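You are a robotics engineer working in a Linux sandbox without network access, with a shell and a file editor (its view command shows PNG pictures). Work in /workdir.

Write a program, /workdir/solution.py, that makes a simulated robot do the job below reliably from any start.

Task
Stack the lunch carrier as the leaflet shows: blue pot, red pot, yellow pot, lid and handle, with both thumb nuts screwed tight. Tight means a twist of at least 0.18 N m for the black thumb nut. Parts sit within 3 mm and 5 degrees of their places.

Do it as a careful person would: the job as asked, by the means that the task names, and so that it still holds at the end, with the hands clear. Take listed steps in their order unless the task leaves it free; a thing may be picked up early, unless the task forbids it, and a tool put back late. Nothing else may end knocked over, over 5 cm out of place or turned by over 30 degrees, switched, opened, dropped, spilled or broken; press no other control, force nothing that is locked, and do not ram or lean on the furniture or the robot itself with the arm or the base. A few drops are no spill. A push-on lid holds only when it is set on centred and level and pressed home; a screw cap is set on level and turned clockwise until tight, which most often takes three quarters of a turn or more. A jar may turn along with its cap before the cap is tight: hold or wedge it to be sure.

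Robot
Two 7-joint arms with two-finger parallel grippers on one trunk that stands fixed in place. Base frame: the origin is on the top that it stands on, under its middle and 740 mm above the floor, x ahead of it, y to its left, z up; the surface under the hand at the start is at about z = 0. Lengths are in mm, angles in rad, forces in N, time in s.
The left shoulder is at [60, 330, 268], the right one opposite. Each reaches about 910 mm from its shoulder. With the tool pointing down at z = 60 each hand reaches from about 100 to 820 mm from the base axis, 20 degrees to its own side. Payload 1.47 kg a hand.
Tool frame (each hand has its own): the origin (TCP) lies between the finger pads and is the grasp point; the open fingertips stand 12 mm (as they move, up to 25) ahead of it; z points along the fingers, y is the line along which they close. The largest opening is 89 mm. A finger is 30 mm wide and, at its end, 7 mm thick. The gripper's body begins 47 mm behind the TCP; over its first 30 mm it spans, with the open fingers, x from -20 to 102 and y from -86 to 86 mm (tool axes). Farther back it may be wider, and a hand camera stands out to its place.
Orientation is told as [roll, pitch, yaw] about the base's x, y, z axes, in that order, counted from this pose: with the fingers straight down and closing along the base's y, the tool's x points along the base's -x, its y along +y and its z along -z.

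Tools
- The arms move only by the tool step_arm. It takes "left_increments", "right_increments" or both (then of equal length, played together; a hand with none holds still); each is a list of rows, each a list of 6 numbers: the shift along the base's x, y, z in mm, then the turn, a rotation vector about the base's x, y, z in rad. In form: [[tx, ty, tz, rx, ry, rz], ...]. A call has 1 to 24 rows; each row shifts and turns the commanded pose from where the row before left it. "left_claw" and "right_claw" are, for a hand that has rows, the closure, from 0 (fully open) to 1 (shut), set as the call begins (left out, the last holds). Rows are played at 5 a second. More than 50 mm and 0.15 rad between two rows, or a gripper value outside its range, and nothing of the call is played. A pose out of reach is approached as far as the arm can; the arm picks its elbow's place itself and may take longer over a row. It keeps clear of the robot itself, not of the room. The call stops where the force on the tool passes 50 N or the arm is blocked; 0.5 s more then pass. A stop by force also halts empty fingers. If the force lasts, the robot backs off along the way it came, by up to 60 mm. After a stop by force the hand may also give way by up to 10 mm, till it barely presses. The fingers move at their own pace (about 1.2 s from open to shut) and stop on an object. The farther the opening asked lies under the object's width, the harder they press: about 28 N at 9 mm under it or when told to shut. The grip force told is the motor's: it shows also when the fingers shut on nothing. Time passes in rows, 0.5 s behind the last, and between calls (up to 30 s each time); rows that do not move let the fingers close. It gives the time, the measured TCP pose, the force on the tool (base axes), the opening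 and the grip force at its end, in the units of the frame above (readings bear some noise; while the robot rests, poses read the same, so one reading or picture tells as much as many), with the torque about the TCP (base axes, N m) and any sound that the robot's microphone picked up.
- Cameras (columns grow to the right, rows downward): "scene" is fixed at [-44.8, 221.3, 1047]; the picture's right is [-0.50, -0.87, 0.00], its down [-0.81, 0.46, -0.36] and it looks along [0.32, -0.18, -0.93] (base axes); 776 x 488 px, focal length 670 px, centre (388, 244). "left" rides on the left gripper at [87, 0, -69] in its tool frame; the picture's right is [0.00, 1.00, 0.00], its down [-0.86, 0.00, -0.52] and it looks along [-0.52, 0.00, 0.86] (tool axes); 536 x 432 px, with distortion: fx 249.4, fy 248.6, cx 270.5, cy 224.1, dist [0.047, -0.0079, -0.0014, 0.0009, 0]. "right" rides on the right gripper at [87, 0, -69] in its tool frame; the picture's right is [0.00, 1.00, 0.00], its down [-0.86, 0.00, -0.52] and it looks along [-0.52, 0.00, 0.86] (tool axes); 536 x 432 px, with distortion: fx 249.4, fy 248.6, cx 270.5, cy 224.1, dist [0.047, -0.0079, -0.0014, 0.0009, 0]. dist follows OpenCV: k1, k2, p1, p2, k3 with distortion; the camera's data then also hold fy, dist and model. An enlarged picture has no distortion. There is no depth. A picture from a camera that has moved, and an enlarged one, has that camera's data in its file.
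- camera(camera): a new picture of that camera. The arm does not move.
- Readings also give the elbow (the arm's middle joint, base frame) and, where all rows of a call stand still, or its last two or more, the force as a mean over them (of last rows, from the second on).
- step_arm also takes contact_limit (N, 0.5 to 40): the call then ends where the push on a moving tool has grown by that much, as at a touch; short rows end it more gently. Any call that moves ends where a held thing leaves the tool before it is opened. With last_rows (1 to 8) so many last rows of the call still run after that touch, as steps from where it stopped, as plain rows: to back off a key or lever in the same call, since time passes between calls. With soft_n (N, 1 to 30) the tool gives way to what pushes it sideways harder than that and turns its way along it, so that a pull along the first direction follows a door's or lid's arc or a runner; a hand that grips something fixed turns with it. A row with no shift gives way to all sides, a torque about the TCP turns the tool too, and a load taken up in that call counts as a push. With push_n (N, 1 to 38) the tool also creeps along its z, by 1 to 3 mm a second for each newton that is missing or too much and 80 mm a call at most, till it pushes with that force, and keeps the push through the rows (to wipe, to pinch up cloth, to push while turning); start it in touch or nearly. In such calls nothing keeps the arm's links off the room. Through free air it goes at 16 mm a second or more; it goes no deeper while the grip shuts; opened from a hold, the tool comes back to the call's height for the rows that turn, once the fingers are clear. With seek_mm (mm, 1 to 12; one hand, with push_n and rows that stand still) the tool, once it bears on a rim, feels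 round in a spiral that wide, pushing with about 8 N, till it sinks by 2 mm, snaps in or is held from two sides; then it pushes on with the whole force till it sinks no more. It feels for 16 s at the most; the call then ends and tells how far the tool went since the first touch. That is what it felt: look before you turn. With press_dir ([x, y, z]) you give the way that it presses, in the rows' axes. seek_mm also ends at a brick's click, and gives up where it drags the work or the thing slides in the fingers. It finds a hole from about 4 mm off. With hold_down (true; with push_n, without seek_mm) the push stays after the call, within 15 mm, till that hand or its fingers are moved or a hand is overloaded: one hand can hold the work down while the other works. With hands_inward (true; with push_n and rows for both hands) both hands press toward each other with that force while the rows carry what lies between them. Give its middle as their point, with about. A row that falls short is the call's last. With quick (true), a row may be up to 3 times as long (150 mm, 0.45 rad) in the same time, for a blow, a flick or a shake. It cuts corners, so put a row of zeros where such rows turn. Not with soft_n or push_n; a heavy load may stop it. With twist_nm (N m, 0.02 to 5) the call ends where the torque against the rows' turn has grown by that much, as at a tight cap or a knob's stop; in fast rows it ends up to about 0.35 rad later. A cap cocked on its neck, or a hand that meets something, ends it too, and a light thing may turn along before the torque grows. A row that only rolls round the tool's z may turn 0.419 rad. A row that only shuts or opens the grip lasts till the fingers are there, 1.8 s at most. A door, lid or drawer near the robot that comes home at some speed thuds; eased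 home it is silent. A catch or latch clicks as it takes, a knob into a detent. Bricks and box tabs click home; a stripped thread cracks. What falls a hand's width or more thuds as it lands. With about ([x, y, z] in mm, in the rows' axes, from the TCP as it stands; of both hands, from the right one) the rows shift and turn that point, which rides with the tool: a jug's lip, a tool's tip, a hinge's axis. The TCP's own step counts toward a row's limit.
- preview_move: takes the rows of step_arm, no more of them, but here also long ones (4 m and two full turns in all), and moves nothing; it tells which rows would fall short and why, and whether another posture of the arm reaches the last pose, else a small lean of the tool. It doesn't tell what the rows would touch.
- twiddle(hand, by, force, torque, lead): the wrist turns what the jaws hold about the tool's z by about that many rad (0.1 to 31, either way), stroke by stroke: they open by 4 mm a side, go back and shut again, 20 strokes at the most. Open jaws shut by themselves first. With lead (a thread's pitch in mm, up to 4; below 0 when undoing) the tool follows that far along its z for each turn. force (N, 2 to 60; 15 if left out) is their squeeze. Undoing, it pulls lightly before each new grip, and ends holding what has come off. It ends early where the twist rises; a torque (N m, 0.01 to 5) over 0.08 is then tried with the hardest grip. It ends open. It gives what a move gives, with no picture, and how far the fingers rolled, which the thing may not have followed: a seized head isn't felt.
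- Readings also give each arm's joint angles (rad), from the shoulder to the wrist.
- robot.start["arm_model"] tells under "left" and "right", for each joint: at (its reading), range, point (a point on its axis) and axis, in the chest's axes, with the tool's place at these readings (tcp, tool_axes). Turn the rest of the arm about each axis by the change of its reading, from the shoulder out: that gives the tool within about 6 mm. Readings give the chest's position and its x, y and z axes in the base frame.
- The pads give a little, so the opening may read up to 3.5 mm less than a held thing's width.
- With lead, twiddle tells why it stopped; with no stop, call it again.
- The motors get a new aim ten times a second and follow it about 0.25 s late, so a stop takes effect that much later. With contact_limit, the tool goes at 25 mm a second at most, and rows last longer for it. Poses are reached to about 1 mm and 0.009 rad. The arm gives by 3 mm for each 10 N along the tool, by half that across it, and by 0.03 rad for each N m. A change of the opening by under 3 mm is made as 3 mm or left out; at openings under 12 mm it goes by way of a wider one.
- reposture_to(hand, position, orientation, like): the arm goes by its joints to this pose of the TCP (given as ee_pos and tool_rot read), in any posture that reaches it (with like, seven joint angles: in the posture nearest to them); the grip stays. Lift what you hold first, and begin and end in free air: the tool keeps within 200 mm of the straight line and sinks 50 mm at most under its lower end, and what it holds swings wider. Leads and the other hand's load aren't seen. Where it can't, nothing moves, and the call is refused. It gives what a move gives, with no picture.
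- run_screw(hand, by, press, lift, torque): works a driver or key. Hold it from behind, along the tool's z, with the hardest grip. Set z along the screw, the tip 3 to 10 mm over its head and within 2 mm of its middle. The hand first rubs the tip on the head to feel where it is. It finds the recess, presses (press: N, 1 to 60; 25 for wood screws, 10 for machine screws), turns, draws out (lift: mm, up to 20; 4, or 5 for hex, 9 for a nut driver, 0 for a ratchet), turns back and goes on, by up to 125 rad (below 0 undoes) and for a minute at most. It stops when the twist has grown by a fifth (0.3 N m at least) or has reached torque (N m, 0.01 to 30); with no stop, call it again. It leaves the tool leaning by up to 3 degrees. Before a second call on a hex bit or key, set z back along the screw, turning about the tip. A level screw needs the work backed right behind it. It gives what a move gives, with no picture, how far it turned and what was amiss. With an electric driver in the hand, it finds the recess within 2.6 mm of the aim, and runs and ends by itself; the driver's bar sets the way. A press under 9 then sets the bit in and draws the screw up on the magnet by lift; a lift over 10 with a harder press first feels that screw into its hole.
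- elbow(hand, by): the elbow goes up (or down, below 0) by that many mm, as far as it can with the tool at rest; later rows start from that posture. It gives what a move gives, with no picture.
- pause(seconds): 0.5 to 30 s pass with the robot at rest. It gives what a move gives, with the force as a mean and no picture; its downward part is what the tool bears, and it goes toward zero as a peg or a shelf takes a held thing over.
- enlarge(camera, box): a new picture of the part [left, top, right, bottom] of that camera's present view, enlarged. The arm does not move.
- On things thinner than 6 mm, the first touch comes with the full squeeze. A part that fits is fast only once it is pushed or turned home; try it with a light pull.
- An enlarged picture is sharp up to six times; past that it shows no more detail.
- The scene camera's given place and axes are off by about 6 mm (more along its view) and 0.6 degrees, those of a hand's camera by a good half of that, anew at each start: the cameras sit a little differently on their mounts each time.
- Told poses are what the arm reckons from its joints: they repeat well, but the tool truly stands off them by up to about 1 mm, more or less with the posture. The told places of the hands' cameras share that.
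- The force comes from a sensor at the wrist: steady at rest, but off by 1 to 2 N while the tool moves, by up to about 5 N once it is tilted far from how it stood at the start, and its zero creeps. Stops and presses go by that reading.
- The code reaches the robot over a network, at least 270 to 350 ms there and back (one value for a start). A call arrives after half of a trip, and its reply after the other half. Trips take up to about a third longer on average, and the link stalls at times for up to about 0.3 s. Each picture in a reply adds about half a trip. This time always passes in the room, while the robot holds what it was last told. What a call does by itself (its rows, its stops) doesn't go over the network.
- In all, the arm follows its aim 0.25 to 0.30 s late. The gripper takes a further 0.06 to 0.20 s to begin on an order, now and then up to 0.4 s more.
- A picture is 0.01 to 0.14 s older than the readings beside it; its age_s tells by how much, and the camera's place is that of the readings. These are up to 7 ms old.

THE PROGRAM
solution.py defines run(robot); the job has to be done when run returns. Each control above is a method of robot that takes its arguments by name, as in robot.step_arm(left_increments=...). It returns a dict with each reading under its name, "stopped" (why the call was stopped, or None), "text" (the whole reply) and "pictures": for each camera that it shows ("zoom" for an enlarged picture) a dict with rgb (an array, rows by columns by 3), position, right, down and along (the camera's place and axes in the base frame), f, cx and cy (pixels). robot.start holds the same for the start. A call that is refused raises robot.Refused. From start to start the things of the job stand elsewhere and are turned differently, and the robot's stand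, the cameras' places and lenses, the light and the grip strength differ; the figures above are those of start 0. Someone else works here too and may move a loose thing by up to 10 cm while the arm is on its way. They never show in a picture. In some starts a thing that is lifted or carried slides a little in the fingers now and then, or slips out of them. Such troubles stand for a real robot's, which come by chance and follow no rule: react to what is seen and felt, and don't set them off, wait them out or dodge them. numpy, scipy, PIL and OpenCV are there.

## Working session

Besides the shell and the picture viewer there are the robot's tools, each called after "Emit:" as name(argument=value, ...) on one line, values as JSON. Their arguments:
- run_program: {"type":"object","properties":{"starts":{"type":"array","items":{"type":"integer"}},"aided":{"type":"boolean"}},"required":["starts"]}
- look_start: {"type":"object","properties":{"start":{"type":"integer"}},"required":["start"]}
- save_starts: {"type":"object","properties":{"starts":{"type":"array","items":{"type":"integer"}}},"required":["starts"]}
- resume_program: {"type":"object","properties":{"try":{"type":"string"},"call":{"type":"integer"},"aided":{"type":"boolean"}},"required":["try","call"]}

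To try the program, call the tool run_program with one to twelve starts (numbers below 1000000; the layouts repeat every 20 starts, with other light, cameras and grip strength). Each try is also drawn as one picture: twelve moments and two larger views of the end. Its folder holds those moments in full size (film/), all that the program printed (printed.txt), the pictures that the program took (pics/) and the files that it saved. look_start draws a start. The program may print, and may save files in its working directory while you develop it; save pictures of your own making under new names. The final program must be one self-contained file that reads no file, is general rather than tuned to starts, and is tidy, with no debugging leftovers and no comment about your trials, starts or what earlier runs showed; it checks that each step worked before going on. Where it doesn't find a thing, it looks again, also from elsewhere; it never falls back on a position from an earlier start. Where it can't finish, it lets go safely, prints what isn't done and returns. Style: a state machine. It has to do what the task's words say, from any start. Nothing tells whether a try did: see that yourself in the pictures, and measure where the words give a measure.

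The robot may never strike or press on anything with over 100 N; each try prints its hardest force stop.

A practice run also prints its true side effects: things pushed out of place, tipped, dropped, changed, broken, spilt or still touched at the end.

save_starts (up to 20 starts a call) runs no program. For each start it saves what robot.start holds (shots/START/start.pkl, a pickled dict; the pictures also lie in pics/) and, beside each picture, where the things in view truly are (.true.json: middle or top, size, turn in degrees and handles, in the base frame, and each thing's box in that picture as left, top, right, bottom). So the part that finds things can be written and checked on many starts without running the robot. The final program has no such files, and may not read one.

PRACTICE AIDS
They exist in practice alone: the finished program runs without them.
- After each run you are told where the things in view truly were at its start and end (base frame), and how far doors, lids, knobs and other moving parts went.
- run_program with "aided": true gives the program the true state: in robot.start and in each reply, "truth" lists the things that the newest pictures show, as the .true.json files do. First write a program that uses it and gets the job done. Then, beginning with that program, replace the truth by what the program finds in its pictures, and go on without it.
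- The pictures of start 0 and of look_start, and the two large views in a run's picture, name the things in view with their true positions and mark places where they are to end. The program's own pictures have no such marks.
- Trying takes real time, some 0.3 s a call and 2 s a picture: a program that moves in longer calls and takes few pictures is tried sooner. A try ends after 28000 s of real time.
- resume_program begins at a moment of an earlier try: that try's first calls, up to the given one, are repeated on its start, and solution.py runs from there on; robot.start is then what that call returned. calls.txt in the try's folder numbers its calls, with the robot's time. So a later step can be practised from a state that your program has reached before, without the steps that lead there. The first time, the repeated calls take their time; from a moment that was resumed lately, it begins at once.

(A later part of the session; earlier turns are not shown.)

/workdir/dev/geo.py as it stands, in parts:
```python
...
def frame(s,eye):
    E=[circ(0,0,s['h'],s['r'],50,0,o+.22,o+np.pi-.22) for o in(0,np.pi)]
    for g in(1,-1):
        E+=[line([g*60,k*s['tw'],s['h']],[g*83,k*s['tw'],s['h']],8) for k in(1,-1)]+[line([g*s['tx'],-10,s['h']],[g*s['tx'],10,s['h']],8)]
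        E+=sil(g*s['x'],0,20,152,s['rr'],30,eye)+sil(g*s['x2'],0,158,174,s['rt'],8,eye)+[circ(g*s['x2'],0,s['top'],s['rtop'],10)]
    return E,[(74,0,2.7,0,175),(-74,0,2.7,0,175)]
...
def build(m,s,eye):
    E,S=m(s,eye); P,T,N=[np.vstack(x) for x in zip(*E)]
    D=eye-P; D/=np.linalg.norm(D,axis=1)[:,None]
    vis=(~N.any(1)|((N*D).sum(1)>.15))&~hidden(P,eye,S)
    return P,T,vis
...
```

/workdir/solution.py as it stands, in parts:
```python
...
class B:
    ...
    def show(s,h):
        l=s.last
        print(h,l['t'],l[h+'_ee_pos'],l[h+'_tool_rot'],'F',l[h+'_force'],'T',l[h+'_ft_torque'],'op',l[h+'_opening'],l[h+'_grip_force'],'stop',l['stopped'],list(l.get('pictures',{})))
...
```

View /workdir/tmp/a.png

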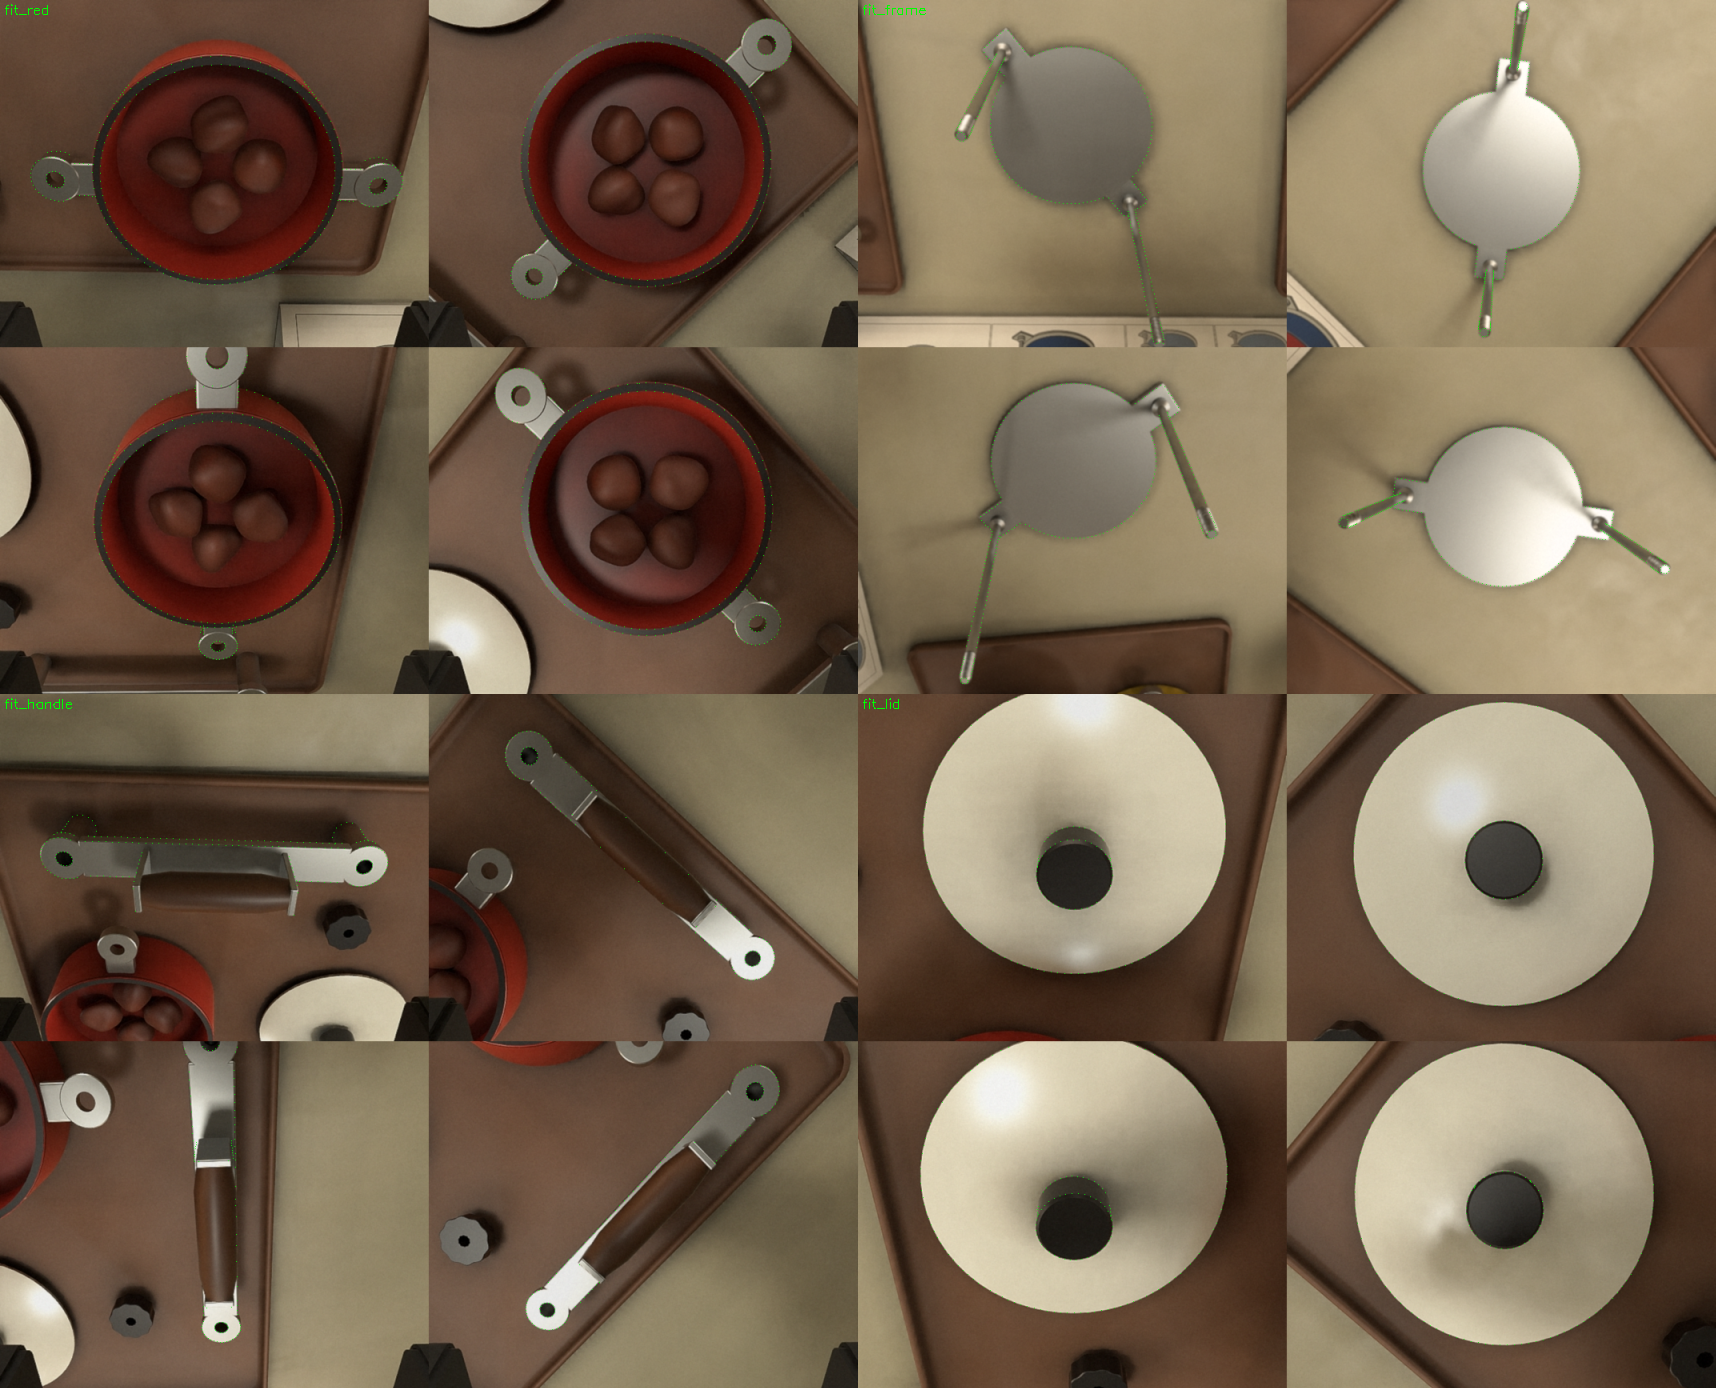

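```bash
cd /workdir
mkdir -p src; cat > src/a_geometry.py <<'E'
"""Stack the lunch carrier: blue pot, red pot, yellow pot, lid, handle and two thumb nuts.

Things are found and measured by fitting edge models to the hand cameras' pictures. The
camera of the carrying hand sees both the part and the rods, so that each part is aimed
relative to the rods and not by dead reckoning. A state machine takes the parts in turn.
Lengths are in mm, angles in rad, poses are 4 x 4 matrices.
"""
import math
from collections import Counter, namedtuple
from itertools import product

import cv2
import numpy as np
from scipy.spatial.transform import Rotation

# ------------------------------------------------------------------------------------ poses

inverse = np.linalg.inv
length = np.linalg.norm
FINGERS_DOWN = np.diag([-1.0, 1.0, -1.0, 1.0])


def rigid(x=0.0, y=0.0, z=0.0, rx=0.0, ry=0.0, rz=0.0):
    """The pose with this place and this rotation vector."""
    pose = np.eye(4)
    pose[:3, :3] = Rotation.from_rotvec([rx, ry, rz]).as_matrix()
    pose[:3, 3] = x, y, z
    return pose


def numbers(pose):
    """Place and rotation vector of a pose: the inverse of rigid."""
    return np.r_[pose[:3, 3], Rotation.from_matrix(pose[:3, :3]).as_rotvec()]


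def increment(start, goal):
    """Shift and turn, in the base's axes, that lead from one pose to another."""
    return np.r_[goal[:3, 3] - start[:3, 3], numbers(goal @ inverse(start))[3:]]


def apply(pose, points):
    return np.asarray(points, float) @ pose[:3, :3].T + pose[:3, 3]


def at_height(pose, z):
    return rigid(z=z - pose[2, 3]) @ pose


def wrap(angle):
    return (angle + math.pi) % math.tau - math.pi


def yaw_of(pose):
    """The turn about the vertical of a roughly upright pose."""
    return math.atan2(pose[1, 0] - pose[0, 1], pose[0, 0] + pose[1, 1])


def tilt_of(pose):
    return math.acos(min(1.0, abs(pose[2, 2])))


def levelled(pose):
    return rigid(*pose[:3, 3], rz=yaw_of(pose))


def apart(a, b):
    """The level distance between two poses."""
    return length(a[:2, 3] - b[:2, 3])


def tool_pose(place, yaw, pitch=0.0):
    return rigid(*place, rz=yaw) @ rigid(ry=pitch) @ FINGERS_DOWN


E
cat > src/b_shapes.py <<'E'
# ----------------------------------------------------------------------------------- shapes

ROD_X = 74.0
ROD_TOP = 176.6
POT_HEIGHT = 44.0
POT_WALL = 54.0
NUT_HEIGHT = 15.0
TRAY_FLOOR = 5.0
TRAY_HALF = np.array([150.0, 130.0])
SIDES = (1, -1)


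def arc(x, z, radius, count, about=0.0, half=math.pi, near=False):
    """Edge samples of a level arc: rows of point, tangent and the way it must face."""
    angle = about + half * ((2 * np.arange(count) + 1) / count - 1)
    out = np.c_[np.cos(angle), np.sin(angle), np.zeros(count)]
    return np.c_[[x, 0, z] + radius * out, np.cross([0, 0, 1], out), out * near]


def line(start, end, count, facing=(0, 0, 0)):
    """Edge samples of a straight edge."""
    way = np.subtract(end, start)
    points = start + np.outer((np.arange(count) + 0.5) / count, way)
    return np.c_[points, np.tile(np.r_[way / length(way), facing], (count, 1))]


def hidden(points, eye, solids):
    """Which points lie behind upright cylinders, given as x, y, radius, bottom, top."""
    ray = eye - points
    rise = np.where(abs(ray[:, 2]) < 1e-6, 1e-6, ray[:, 2])
    covered = np.zeros(len(points), bool)
    for x, y, radius, bottom, top in solids:
        enter, leave = np.clip(np.sort([(z - points[:, 2]) / rise for z in (bottom, top)], 0), 0, 1)
        off = points[:, :2] - (x, y)
        nearest = np.clip(-(off * ray[:, :2]).sum(1) / (ray[:, :2] ** 2 + 1e-9).sum(1), enter, leave)
        covered |= (leave > enter) & (length(off + nearest[:, None] * ray[:, :2], axis=1) < radius)
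    return covered


class Shape:
    """Edge model of a thing, with the origin under its middle and x along its length.

    top: the edges that lie in about one level plane; the thing is first sought by them.
    edges: its other sharp edges. posts: cylinders (x, radius, bottom, top, samples) that
    show an outline. solids: cylinders that hide what lies behind them.
    """

    def __init__(self, top, edges=(), posts=(), solids=(), turns=1):
        self.top = np.vstack(top)
        self.edges = np.vstack([*top, *edges])
        self.posts, self.solids, self.turns = list(posts), list(solids), turns
        self.centre = np.array([0, 0, (self.edges[:, 2].min() + self.edges[:, 2].max()) / 2])

    def seen_from(self, eye):
        """Points and tangents of the edges that show from a place in the thing's frame."""
        edges = [self.edges]
        for x, radius, bottom, top, count in self.posts:
            bearing = math.atan2(eye[1], eye[0] - x)
            aside = math.acos(radius / max(radius, math.hypot(eye[0] - x, eye[1])))
            for angle in (bearing + aside, bearing - aside):
                foot = [x + radius * math.cos(angle), radius * math.sin(angle)]
                edges.append(line(foot + [bottom], foot + [top], count))
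        points, tangents, facing = np.split(np.vstack(edges), 3, axis=1)
        sight = (eye - points) / length(eye - points, axis=1, keepdims=True)
        shows = ~facing.any(1) | ((facing * sight).sum(1) > 0.15)
        shows &= ~hidden(points, eye, self.solids)
        return points[shows], tangents[shows]


def eyelet(side, radius, bottom, top):
    """Upper edges and lower edge of a ring that goes over a rod."""
    x, outward = side * ROD_X, math.acos(side)
    return ([arc(x, top, radius, 26, outward, 2.15), arc(x, top, 4.0, 20)],
            [arc(x, bottom, radius, 14, outward, 2.15, near=True)])


def pot_shape():
    top = [arc(0, POT_HEIGHT, 55.45, 70), arc(0, POT_HEIGHT, 52.3, 70)]
    edges, solids = [arc(0, 4.5, 56, 50, near=True)], [(0, 0, 55.0, 4.5, 43)]
    for side in SIDES:
        upper, lower = eyelet(side, 11.0, 32.5, 39.5)
        top += upper + [line([side * 57, y, 39.5], [side * 65, y, 39.5], 4) for y in (8, -8)]
        edges += lower
        solids += [(side * ROD_X, 0, 10.4, 33, 39), (side * 61, 0, 7.6, 33, 39)]
    return Shape(top, edges, [(0, 56, 6, 41, 6)], solids, turns=36)


def lid_shape():
    return Shape([arc(0, 8.1, 56, 110)], [arc(0, 30.8, 12.8, 36), arc(0, 17.5, 12.8, 24, near=True)],
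                 [(0, 12.8, 19, 29, 4)], [(0, 0, 12.2, 10, 30), (0, 0, 55.4, 5, 7.6)])


def handle_shape():
    top, edges, solids = [], [], []
    for side in SIDES:
        upper, lower = eyelet(side, 11.3, 30.3, 36.1)
        top += upper + [line([side * 38, y, 35.7], [side * 64, y, 35.7], 12) for y in (9.55, -9.55)]
        edges += lower + [arc(side * ROD_X, 0, 7.8, 14, near=True)]
        edges += [line([-30, side * 9.55, 35.7], [30, side * 9.55, 35.7], 10),
                  line([-62, side * 9.55, 30.1], [62, side * 9.55, 30.1], 20, (0, side, 0))]
        edges += [line([side * x, -7, 71.3], [side * x, 7, 71.3], 7) for x in (32.0, 34.6)]
        edges += [line([side * 34.6, y, 39], [side * 34.6, y, 70], 12, (side, 0, 0)) for y in (7.7, -7.7)]
        solids += [(side * ROD_X, 0, 10.8, 31, 35.4), (side * ROD_X, 0, 7.2, 0, 31)]
        solids += [(side * 33.3, y, 1.2, 36, 70.5) for y in np.linspace(-6, 6, 7)]
    solids += [(x, 0, 8.5, 55, 70) for x in range(-24, 25, 6)]
    solids += [(x, 0, 9.0, 31, 35) for x in range(-63, 64, 7)]
    return Shape(top, edges, [(side * ROD_X, 7.8, 1, 29, 7) for side in SIDES], solids, turns=60)


def nut_shape():
    return Shape([arc(0, NUT_HEIGHT, 13.35, 60), arc(0, NUT_HEIGHT, 3.3, 20)],
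                 [arc(0, 2.0, 13.35, 30, near=True)], [(0, 13.6, 3, 14, 4)], [(0, 0, 12.6, 2, 14.5)])


def frame_shape():
    top, edges, posts = [], [], []
    for side in SIDES:
        top += [arc(0, 5.8, 60, 40, side * math.pi / 2, 1.35),
                line([side * 83.7, -10, 5.8], [side * 83.7, 10, 5.8], 7)]
        top += [line([side * 60, y, 5.8], [side * 83, y, 5.8], 8) for y in (11.4, -11.4)]
        edges += [arc(side * ROD_X, ROD_TOP, 2.0, 10)]
        posts += [(side * ROD_X, 2.9, 20, 153, 36), (side * ROD_X, 2.9, 157, 174.5, 12)]
    return Shape(top, edges, posts, [(side * ROD_X, 0, 2.6, 0, 175) for side in SIDES], turns=36)


def tray_shape():
    x, y = TRAY_HALF
    top = [line([18 - x, side * y, 12], [x - 18, side * y, 12], 40) for side in SIDES]
    top += [line([side * x, 18 - y, 12], [side * x, y - 18, 12], 36) for side in SIDES]
    return Shape(top, turns=90)


POT, LID, HANDLE, NUT = pot_shape(), lid_shape(), handle_shape(), nut_shape()
FRAME, TRAY = frame_shape(), tray_shape()


E
cat > src/c_vision.py <<'E'
# ----------------------------------------------------------------------------------- vision

EDGE_BINS = 12
Fit = namedtuple("Fit", "pose score shown")


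class EdgeMap:
    """Thin edges of a picture, sorted by their direction, for matching a model against."""

    def __init__(self, image):
        gx, gy = (cv2.Sobel(image, cv2.CV_32F, dx, 1 - dx, scale=0.25) for dx in (1, 0))
        xx, yy, xy = (gx * gx).sum(2), (gy * gy).sum(2), (gx * gy).sum(2)
        angle = 0.5 * np.arctan2(2 * xy, xx - yy)
        size = np.sqrt(0.5 * (xx + yy + np.hypot(xx - yy, 2 * xy)))
        rows, columns = np.indices(size.shape, np.float32)
        strength = edge_strength(size, image.mean(2))
        for side in SIDES:
            strength *= size >= cv2.remap(size, columns + side * np.cos(angle), rows + side * np.sin(angle),
                                          cv2.INTER_LINEAR)
        bins = np.arange(EDGE_BINS, dtype=np.float32)[:, None, None] * math.pi / EDGE_BINS
        self.thin = strength * np.exp(4 * (np.cos(2 * (angle - bins)) - 1))
        self.widened = {}

    def within(self, pixels):
        """The edges widened by so many pixels; clutter, with edges of all directions, counts less."""
        pixels = 1.4 ** round(math.log(max(pixels, 1.0), 1.4))
        if pixels not in self.widened:
            wide = np.minimum(1, [cv2.GaussianBlur(m, (0, 0), pixels) * 2.5 * pixels for m in self.thin])
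            self.widened[pixels] = wide - 0.7 * wide.mean(0)
        return self.widened[pixels]


def edge_strength(gradient, brightness):
    contrast = (gradient / (brightness + 30)) ** 2
    return contrast / (contrast + 0.06 ** 2)


def direction_bins(tangents):
    normal = np.arctan2(tangents[..., 0], -tangents[..., 1])
    return np.round(normal * EDGE_BINS / math.pi).astype(int) % EDGE_BINS


def sample(image, pixels):
    pixels = pixels.astype(np.float32)
    return cv2.remap(image, pixels[..., 0], pixels[..., 1], cv2.INTER_LINEAR, borderMode=cv2.BORDER_REPLICATE)


class View:
    """A picture free of distortion, its camera's pose, and the solids that block the sight."""

    def __init__(self, picture, camera, blockers=()):
        self.image = cv2.GaussianBlur(picture["rgb"].astype(np.float32), (0, 0), 0.9)
        self.camera, self.blockers = camera, list(blockers)
        self.focal = picture["f"]
        self.centre = np.array([picture["cx"], picture["cy"]]) - 0.5
        self.limit = np.array(self.image.shape[1::-1]) - 1
        self.edges = EdgeMap(self.image)

    def pixels(self, local):
        """Where points in the camera's frame show."""
        return self.focal * local[..., :2] / np.maximum(local[..., 2:], 1.0) + self.centre

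    def shows(self, points, blockers=()):
        """Which points of the base frame lie in the picture and in clear sight."""
        pixels = self.pixels(apply(inverse(self.camera), points))
        clear = ((pixels > 3) & (pixels < self.limit - 3)).all(1)
        for pose, solids in [*self.blockers, *blockers]:
            back = inverse(pose)
            clear &= ~hidden(apply(back, points), apply(back, self.camera[:3, 3]), solids)
        return clear

    def colours(self, points):
        return sample(self.image, self.pixels(apply(inverse(self.camera), points))[None])[0]

    def outline(self, shape, pose, blockers, camera=None):
        """The shape's edges in sight: points in its frame and the camera's, tangents in the picture."""
        to_camera = inverse(self.camera if camera is None else camera) @ pose
        points, tangents = shape.seen_from(inverse(to_camera)[:3, 3])
        clear = self.shows(apply(pose, points), blockers)
        local, way = apply(to_camera, points[clear]), tangents[clear] @ to_camera[:3, :3].T
        flat = way[:, :2] - local[:, :2] / local[:, 2:] * way[:, 2:]
        return points[clear], local, flat / (length(flat, axis=1, keepdims=True) + 1e-9)

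    def agreement(self, shape, pose, trials, tolerance, blockers=()):
        """For each trial change of the pose, how well each edge sample lies on a picture's edge."""
        points, local, tangents = self.outline(shape, pose, blockers)
        if not len(points):
            return np.zeros((len(trials), 0))
        to_camera = inverse(self.camera) @ pose
        axes = (to_camera[:3, :3] @ Rotation.from_rotvec(trials[:, 3:]).as_matrix()).astype(np.float32)
        places = apply(to_camera, shape.centre + trials[:, :3]).astype(np.float32)
        moved = (points - shape.centre).astype(np.float32) @ axes.transpose(0, 2, 1) + places[:, None]
        pixels = np.clip(self.pixels(moved) + 0.5, 0, self.limit).astype(int)
        edges = self.edges.within(tolerance * self.focal / np.median(local[:, 2]))
        return edges[direction_bins(tangents), pixels[..., 1], pixels[..., 0]]

    def edge_offsets(self, local, tangents, reach):
        """How many pixels across each sample the nearest good edge lies, and a weight for it."""
        normals = np.c_[-tangents[:, 1], tangents[:, 0]]
        steps = np.arange(-int(3 * reach) - 3, int(3 * reach) + 4)
        across = self.pixels(local)[:, None] + steps[:, None] * normals[:, None]
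        profile = sum(sample(self.image, across + along * tangents[:, None]) for along in (-1.5, 0, 1.5)) / 3
        slope = length(profile[:, 2:] - profile[:, :-2], axis=2)
        before, here, after = slope[:, :-2], slope[:, 1:-1], slope[:, 2:]
        peaks = edge_strength(here / 2, profile[:, 2:-2].mean(2)) * ((here >= before) & (here > after))
        offsets = steps[2:-2] + np.clip(0.5 * (before - after) / np.minimum(before - 2 * here + after, -1e-6), -1, 1)
        weights = peaks * np.exp(-0.5 * (offsets / reach) ** 2)
        best = np.arange(len(local)), weights.argmax(1)
        return normals, offsets[best], weights[best] / reach ** 2


def nudged(shape, pose, change):
    """The pose changed by a shift and a turn about the shape's centre, in its own axes."""
    return pose @ rigid(*shape.centre) @ rigid(*change) @ rigid(*-shape.centre)


def assess(shape, views, pose, blockers=(), tolerance=0.5):
    found = np.hstack([view.agreement(shape, pose, np.zeros((1, 6)), tolerance, blockers) for view in views])
    return Fit(pose, found.mean() if found.size else 0.0, found.size)


def search(shape, views, pose, spread, blockers=()):
    """Random search, from coarse to fine, for the pose that suits the pictures best."""
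    random = np.random.default_rng(0)
    spread = np.asarray(spread, float)
    travel = max(spread[:3].max(), spread[3:].max() * length(shape.edges[:, :2], axis=1).max())
    scale = 1.0
    while scale * travel > 0.5:
        trials = np.vstack([np.zeros(6), random.normal(size=(1500, 6)) * spread * scale])
        tolerance = max(0.45, 0.25 * scale * travel)
        found = sum(view.agreement(shape, pose, trials, tolerance, blockers).sum(1) for view in views)
        pose = nudged(shape, pose, trials[found.argmax()])
        scale *= 0.65
    return pose


def refine(shape, views, pose, prior, spread, blockers=(), mount_spread=None, first_cameras=None):
    """Least squares on the edges, held to a prior pose by the spread.

    With mount_spread, an error of the camera's mount, common to all views, is fitted too.
    Gives the pose and that error.
    """
    wobble = [0.12] * 3 + [0.0003] * 3
    spreads = np.r_[spread, np.full(6, 1e-6) if mount_spread is None else mount_spread, wobble * len(views)]
    state = np.zeros((2 + len(views), 6))
    centred = rigid(*shape.centre)
    state[0] = numbers(inverse(prior @ centred) @ pose @ centred)
    for index, camera in enumerate(first_cameras or ()):
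        state[2 + index] = numbers(inverse(views[index].camera) @ camera)
    for reach in (0.9, 0.7, 0.55, 0.45, 0.35, 0.3, 0.25, 0.25):
        pose = nudged(shape, prior, state[0])
        normal, pull = np.diag(spreads ** -2.0), -state.ravel() * spreads ** -2.0
        for index, view in enumerate(views):
            camera = view.camera @ rigid(*(state[1] + state[2 + index]))
            points, local, tangents = view.outline(shape, pose, blockers, camera)
            if not len(points):
                continue
            pixels = max(1.0, reach * view.focal / np.median(local[:, 2]))
            normals, offsets, weights = view.edge_offsets(local, tangents, pixels)
            gain = np.c_[normals, -(normals * local[:, :2]).sum(1) / local[:, 2]] * view.focal / local[:, 2:]
            own = gain @ camera[:3, :3].T @ pose[:3, :3]
            slopes = np.zeros((len(points), *state.shape))
            slopes[:, 0] = np.c_[own, np.cross(points - shape.centre, own)]
            slopes[:, 1] = slopes[:, 2 + index] = -np.c_[gain, np.cross(local, gain)]
            slopes = slopes.reshape(len(points), -1)
            normal += slopes.T @ (slopes * weights[:, None])
            pull += slopes.T @ (weights * offsets)
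        state += np.linalg.solve(normal, pull).reshape(state.shape)
    return nudged(shape, prior, state[0]), state[1]


def measure(shape, views, guess, spread, blockers=()):
    """Fit a shape to pictures, from a guess that is off by about the spread."""
    pose = search(shape, views, guess, spread, blockers)
    pose, _ = refine(shape, views, pose, guess, spread, blockers)
    return assess(shape, views, pose, blockers)


def standing(off, turned, height=3.0):
    """The spread of a thing that stands on a level surface."""
    return np.array([off, off, height, 0.002, 0.002, turned])


def candidates(shape, view, foot, count):
    """The likeliest poses of a shape that stands at this height anywhere in the picture."""
    cell, half = 1.5, 240
    level = foot + np.median(shape.top[:, 2])
    eye, along = view.camera[:3, 3], view.camera[:3, 2]
    corner = (eye + along * (level - eye[2]) / along[2])[:2] - cell * half
    rows, columns = np.indices((2 * half, 2 * half))
    ground = np.dstack([corner[0] + cell * columns, corner[1] + cell * rows, np.full(rows.shape, level)])
    pixels = view.pixels(apply(inverse(view.camera), ground))
    inside = ((pixels > 2) & (pixels < view.limit - 2)).all(2)
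    margin = int(length(shape.top[:, :2], axis=1).max() / cell) + 2
    edges = EdgeMap(sample(view.image, pixels)).within(1.4) * inside
    edges = np.pad(edges, ((0, 0), (margin, margin), (margin, margin)))
    best, best_yaw = np.full((half, half), -1.0), np.zeros((half, half))
    for yaw in np.arange(shape.turns) * math.pi / shape.turns:
        turn = rigid(rz=yaw)
        cells = np.round(apply(turn, shape.top[:, :3])[:, :2] / cell).astype(int) + margin
        votes = sum(edges[direction, v:v + 2 * half:2, u:u + 2 * half:2]
                    for (u, v), direction in zip(cells, direction_bins(apply(turn, shape.top[:, 3:6]))))
        best_yaw[votes > best] = yaw
        best = np.maximum(best, votes)
    poses = []
    for _ in range(count):
        row, column = np.unravel_index(best.argmax(), best.shape)
        poses.append(rigid(*ground[2 * row, 2 * column, :2], foot, rz=best_yaw[row, column]))
        best[max(0, row - 6):row + 7, max(0, column - 6):column + 7] = -1
    return poses


E
cat > src/d_arm.py <<'E'
# ------------------------------------------------------------------------------------- arms

CAMERA_MOUNT = np.array([[0, -0.8557, -0.5174, 86.9], [1, 0, 0, 0], [0, -0.5174, 0.8557, -69.8], [0, 0, 0, 1]])
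WIDEST = 89.0
TRAVEL_HEIGHT = 300.0


class Setback(Exception):
    """A step did not work out."""


def closure(opening):
    return float(np.clip(1 - opening / WIDEST, 0, 1))


def fingertip(opening):
    """How far the fingertips stand ahead of the TCP."""
    return float(np.interp(opening, [0, 25, 50, 70, WIDEST], [25, 24.5, 22, 18, 12]))


class Arm:
    """One arm with its gripper and its camera."""

    def __init__(self, robot, name):
        self.robot, self.name = robot, name
        self.side = 1 if name == "left" else -1
        self.shoulder = np.array(robot.start["arm_model"][name]["point"][0][:2])
        lens = robot.start["pictures"][name]
        self.focal, self.centre = lens["f"], np.array([lens["cx"], lens["cy"]])
        self.frame_size = np.array(lens["rgb"].shape[1::-1])
        self.mount_error = np.eye(4)
        self.calibrated = False
        self.camera_offsets = []
        self.aim = None
        self.take(robot.start)

    def take(self, reply):
        """Keep a reply's readings. The aim follows the tool where a move was cut short."""
        roll, pitch, yaw = reply[f"{self.name}_tool_rot"]
        self.pose = rigid(*reply[f"{self.name}_ee_pos"], rz=yaw) @ rigid(ry=pitch) @ rigid(rx=roll) @ FINGERS_DOWN
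        self.opening = reply[f"{self.name}_opening"]
        self.force = np.array(reply[f"{self.name}_force"])
        self.wrist = reply[f"{self.name}_joint angles"][6]
        if self.aim is None or reply["stopped"] or not self.is_at(self.aim):
            self.aim = self.pose
        return reply

    def is_at(self, goal):
        error = increment(self.pose, goal)
        return length(error[:3]) < 3.5 and length(error[3:]) < 0.025

    def azimuth(self, pose):
        return math.atan2(*(pose[:2, 3] - self.shoulder)[::-1])

    def wrist_at(self, pose):
        """About where the last joint stands at a pose; its range ends a little short of pi."""
        return wrap(self.side * (yaw_of(pose @ FINGERS_DOWN) - self.azimuth(pose)) - math.pi)

    def rows(self, waypoints, step):
        """Rows along straight lines, turning the way round that the wrist's range allows."""
        rows, start, wrist = [], self.aim, self.wrist
        for goal in waypoints:
            ends = [pose @ FINGERS_DOWN for pose in (start, goal)]
            yaws = [yaw_of(pose) for pose in ends]
            leans = [numbers(rigid(rz=-yaw) @ pose)[3:] for yaw, pose in zip(yaws, ends)]
            turn, sweep = wrap(yaws[1] - yaws[0]), self.azimuth(goal) - self.azimuth(start)
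            if abs(wrist + self.side * (turn - sweep)) > math.pi + 0.25 and abs(turn) > 0.3:
                turn -= math.copysign(math.tau, turn)
            wrist += self.side * (turn - sweep)
            shift, lean = goal[:3, 3] - start[:3, 3], leans[1] - leans[0]
            count = math.ceil(max(length(shift) / step, math.hypot(turn, length(lean)) / 0.14, 1))
            poses = [rigid(*(start[:3, 3] + part * shift), rz=yaws[0] + part * turn)
                     @ rigid(0, 0, 0, *(leans[0] + part * lean)) for part in np.linspace(0, 1, count + 1)]
            rows += [increment(a, b).tolist() for a, b in zip(poses, poses[1:])]
            start = goal
        return rows

    def play(self, rows, opening=None, **options):
        """Play rows; tells whether they ran to their end."""
        if opening is not None:
            options[f"{self.name}_claw"] = closure(opening)
        for first in range(0, len(rows), 24):
            for row in rows[first:first + 24]:
                self.aim = rigid(*(self.aim[:3, 3] + row[:3]), *row[3:]) @ rigid(*-self.aim[:3, 3]) @ self.aim
            reply = self.robot.step_arm(**{f"{self.name}_increments": rows[first:first + 24]}, **options)
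            if self.take(reply)["stopped"]:
                return False
        return True

    def move(self, *waypoints, step=45.0, opening=None, **options):
        """Go through the waypoints; tells whether the tool got to the last."""
        return self.play(self.rows(waypoints, step), opening, **options) and self.is_at(waypoints[-1])

    def route(self, goal, height=TRAVEL_HEIGHT):
        """Waypoints that lead to a pose over everything on the table."""
        return [at_height(self.aim, max(height, self.aim[2, 3])), at_height(goal, max(height, goal[2, 3])), goal]

    def grip(self, opening):
        self.play([[0.0] * 6], opening)

    def finger_solids(self):
        """The fingers as cylinders that block the camera's sight, with their pose."""
        half, tip = self.opening / 2, fingertip(self.opening)
        solids = [(x, side * (half + 6), 9.0, -20, tip + 2) for side in SIDES for x in (-9, 0, 9)]
        solids += [(x, side * (half + 15), 15.0, -45, 6) for side in SIDES for x in (-6, 6)]
        solids += [(0, side * y, 20.0, -60, -22) for side in SIDES for y in (20, 40, 60)]
        return self.pose, solids

    def camera(self):
        return self.pose @ CAMERA_MOUNT @ self.mount_error

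    def viewpoint(self, target, yaw, pitch, distance):
        """The tool's pose from which the camera sees a point, just clear of the fingers."""
        sight = CAMERA_MOUNT[:3, 3] + distance * np.array([-0.40, 0, 0.917])
        return rigid(*target) @ tool_pose((0, 0, 0), yaw, pitch) @ rigid(*-sight)

    def picture(self, box):
        """A view of a part of the camera's field, placed in the frame that the arm moves in."""
        picture = self.robot.enlarge(camera=self.name, box=[int(edge) for edge in box])["pictures"]["zoom"]
        told = np.eye(4)
        axes = np.c_[picture["right"], picture["down"], picture["along"]]
        told[:3, :3], told[:3, 3] = Rotation.from_matrix(axes).as_matrix(), picture["position"]
        if not self.calibrated:
            self.camera_offsets.append(told[:3, 3] - (self.pose @ CAMERA_MOUNT)[:3, 3])
        return View(picture, told @ self.mount_error, [self.finger_solids()])

    def look(self, points, margin=12.0):
        """A view that just takes in these points and a margin round them."""
        local = apply(inverse(self.camera()), points)
        depth = np.maximum(local[:, 2:], 20.0)
        low, high = (self.centre + self.focal * (local[:, :2] + side * margin) / depth for side in (-1, 1))
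        low, high = np.clip(low.min(0), 0, self.frame_size), np.clip(high.max(0), 0, self.frame_size)
        half = self.frame_size / 2 * np.clip(((high - low) / self.frame_size).max(), 1 / 6, 1)
        middle = np.clip((low + high) / 2, half, self.frame_size - half)
        return self.picture(np.r_[middle - half, middle + half])


E
cat src/[a-d]*.py > solution.py; cat >> solution.py <<'E'
import pickle
def run(robot):
    out=dict(views=[],cal={}); truth={}
    orig=robot.enlarge; last={}
    def enl(**k):
        r=orig(**k); last['p']=r['pictures']['zoom']
        for t in r['truth']: truth[(t['name'],tuple(t['centre']))]=t
        return r
    robot.enlarge=enl
    arms={n:Arm(robot,n) for n in('left','right')}
    for n,sts,nm in (('left',[(370,150),(350,430)],'blue'),('right',[(190,-170),(380,-140)],'red')):
        a=arms[n]
        for x,y in sts:
            ok=a.move(*a.route(a.viewpoint((x,y,0),a.side*0.0+(0.3 if n=='left' and y>300 else 0),0.35,420)))
            v=a.picture([70,0,466,320]); out['views'].append(dict(pic=last['p'],cam=v.camera,block=v.blockers,hand=n))
            print(n,x,y,ok,a.pose[:3,3],a.wrist,a.wrist_at(a.pose))
        t=[t for t in truth.values() if nm in t['name']][0]; P=rigid(*t['centre'][:2],t['foot_top_z'][0],rz=np.radians(t['yaw']))
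        az=a.azimuth(P); V=[]
        for w,pitch,dist in ((0.5,0.4,260),(1.7,-0.1,200),(2.9,0.4,200),(4.2,0.0,260)):
            ok=a.move(a.viewpoint(apply(P,POT.centre),az+a.side*w,pitch,dist))
            v=a.look(apply(P,POT.edges[:,:3]),16); V.append(dict(pic=last['p'],cam=v.camera,block=v.blockers,tool=a.pose))
            print(ok,a.pose[:3,3],a.wrist,a.wrist_at(a.pose))
        out['cal'][n]=(P,V)
    out['truth']=list(truth.values())
    pickle.dump(out,open('survey.pkl','wb'))
E
```

```text
(no output)
```

Emit:
run_program(starts=[20,21], aided=true)

```text
start 20: the program ran to its end; ended at 39 s after 24 calls; force stops 0; side effects: none; picture: runs/009_start20/film.png
truly, at the start (base frame, mm): lunch carrier frame middle [363.0, 185.0, 88.0], turned -141.0 degrees; blue lunch pot middle [421.0, 484.0, 27.0], turned -82.0 degrees; red lunch pot middle [428.0, -59.0, 27.0], turned -91.0 degrees; yellow lunch pot middle [276.0, 464.0, 27.0], turned -82.0 degrees; white lunch pot lid middle [281.0, -27.0, 21.0], turned -91.0 degrees; carrying handle middle [372.0, -186.0, 41.0], turned -1.0 degrees; black thumb nut middle [185.0, -162.0, 8.0], turned -170.0 degrees; black thumb nut middle [290.0, -126.0, 13.0], turned 79.0 degrees; lunch carrier leaflet middle [635.0, 192.0, 133.0], turned -91.0 degrees; brown parts tray middle [355.0, -87.0, 9.0], turned -91.0 degrees; brown parts tray middle [349.0, 474.0, 7.0], turned -82.0 degrees
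truly, at the end (base frame, mm): lunch carrier frame middle [363.0, 185.0, 88.0], turned -141.0 degrees; blue lunch pot middle [421.0, 484.0, 27.0], turned -82.0 degrees; red lunch pot middle [428.0, -59.0, 27.0], turned -91.0 degrees; yellow lunch pot middle [276.0, 464.0, 27.0], turned -82.0 degrees; white lunch pot lid middle [281.0, -27.0, 21.0], turned -91.0 degrees; carrying handle middle [372.0, -186.0, 41.0], turned -1.0 degrees; black thumb nut middle [185.0, -162.0, 8.0], turned -170.0 degrees; black thumb nut middle [290.0, -126.0, 13.0], turned 79.0 degrees; brown parts tray middle [349.0, 474.0, 7.0], turned -82.0 degrees; brown parts tray middle [355.0, -87.0, 9.0], turned -91.0 degrees; lunch carrier leaflet middle [635.0, 192.0, 133.0], turned -91.0 degrees
left 370 150 True [401.5 150.  323.6] -2.69 -2.6551568304640614
left 350 430 True [379.9 439.9 323.8] -2.745 3.108212025167065
True [451.7 523.5 190.7] -2.429 -2.6960216596335345
True [422.4 480.4 142.8] -1.138 -1.4319722309397043
True [370.4 476.  130.7] -0.065 -0.27645404026408826
True [423.1 501.8 197.7] 1.072 1.0226565544675035
right 190 -170 True [ 221.9 -170.   325. ] -2.269 -2.3592154088875352
right 380 -140 True [ 411.8 -139.6  323.9] -2.737 -2.6426313132571133
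True [477.8 -52.  191.8] -2.99 -2.691287244415932
True [425.2 -55.5 143.4] -1.422 -1.430088931995357
True [395.9 -99.  131.3] -0.216 -0.27516633785216627
True [443.8 -66.4 198.4] 1.016 1.0224114185382938

start 21: the program ran to its end; ended at 39 s after 24 calls; force stops 0; side effects: none; picture: runs/009_start21/film.png
truly, at the start (base frame, mm): lunch carrier frame middle [400.0, 204.0, 88.0], turned 168.0 degrees; blue lunch pot middle [429.0, 459.0, 27.0], turned -85.0 degrees; red lunch pot middle [443.0, -35.0, 27.0], turned -90.0 degrees; yellow lunch pot middle [284.0, 447.0, 27.0], turned -85.0 degrees; white lunch pot lid middle [295.0, -7.0, 21.0], turned -90.0 degrees; carrying handle middle [390.0, -163.0, 41.0], turned 0.0 degrees; black thumb nut middle [344.0, -213.0, 8.0], turned -23.0 degrees; black thumb nut middle [130.0, -80.0, 8.0], turned 19.0 degrees; brown parts tray middle [370.0, -65.0, 9.0], turned -90.0 degrees; lunch carrier leaflet middle [635.0, 195.0, 133.0], turned -90.0 degrees; brown parts tray middle [356.0, 453.0, 7.0], turned -85.0 degrees
truly, at the end (base frame, mm): lunch carrier frame middle [400.0, 204.0, 88.0], turned 168.0 degrees; blue lunch pot middle [429.0, 459.0, 27.0], turned -85.0 degrees; red lunch pot middle [443.0, -35.0, 27.0], turned -90.0 degrees; yellow lunch pot middle [284.0, 447.0, 27.0], turned -85.0 degrees; white lunch pot lid middle [295.0, -7.0, 21.0], turned -90.0 degrees; carrying handle middle [390.0, -163.0, 41.0], turned 0.0 degrees; black thumb nut middle [344.0, -213.0, 8.0], turned -23.0 degrees; black thumb nut middle [130.0, -80.0, 8.0], turned 19.0 degrees; brown parts tray middle [356.0, 453.0, 7.0], turned -85.0 degrees; brown parts tray middle [370.0, -65.0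, 9.0], turned -90.0 degrees; lunch carrier leaflet middle [635.0, 195.0, 133.0], turned -90.0 degrees
left 370 150 True [401.5 150.1 324.1] -2.684 -2.656388081077062
left 350 430 True [380.1 439.6 323.9] -2.724 3.110415850369371
True [462.4 496.  190.9] -2.412 -2.693459162116004
True [430.9 455.4 142.7] -1.119 -1.4277785714566251
True [379.2 453.  131. ] -0.049 -0.27021082376692895
True [432.3 475.4 198.5] 1.079 1.022265392922666
right 190 -170 True [ 221.7 -170.4  324.1] -2.271 -2.359730344838276
right 380 -140 True [ 411.8 -140.2  324.2] -2.733 -2.643838001216855
True [492.3 -26.8 191.6] -2.978 -2.683951307943861
True [440.  -30.6 142.7] -1.546 -1.4293257174806573
True [411.2 -73.5 131.1] -0.23 -0.2673791833907613
True [458.6 -40.8 198.1] 0.967 1.0272533073066805
```

```bash
cd /workdir; sed -i -e 's/print(n,x,y,ok.*/ok or print("short",n,x,y)/' -e 's/print(ok,a.pose.*/ok or print("short",n,w)/' solution.py; cp solution.py dev/survey_solution.py
```

```text
(no output)
```

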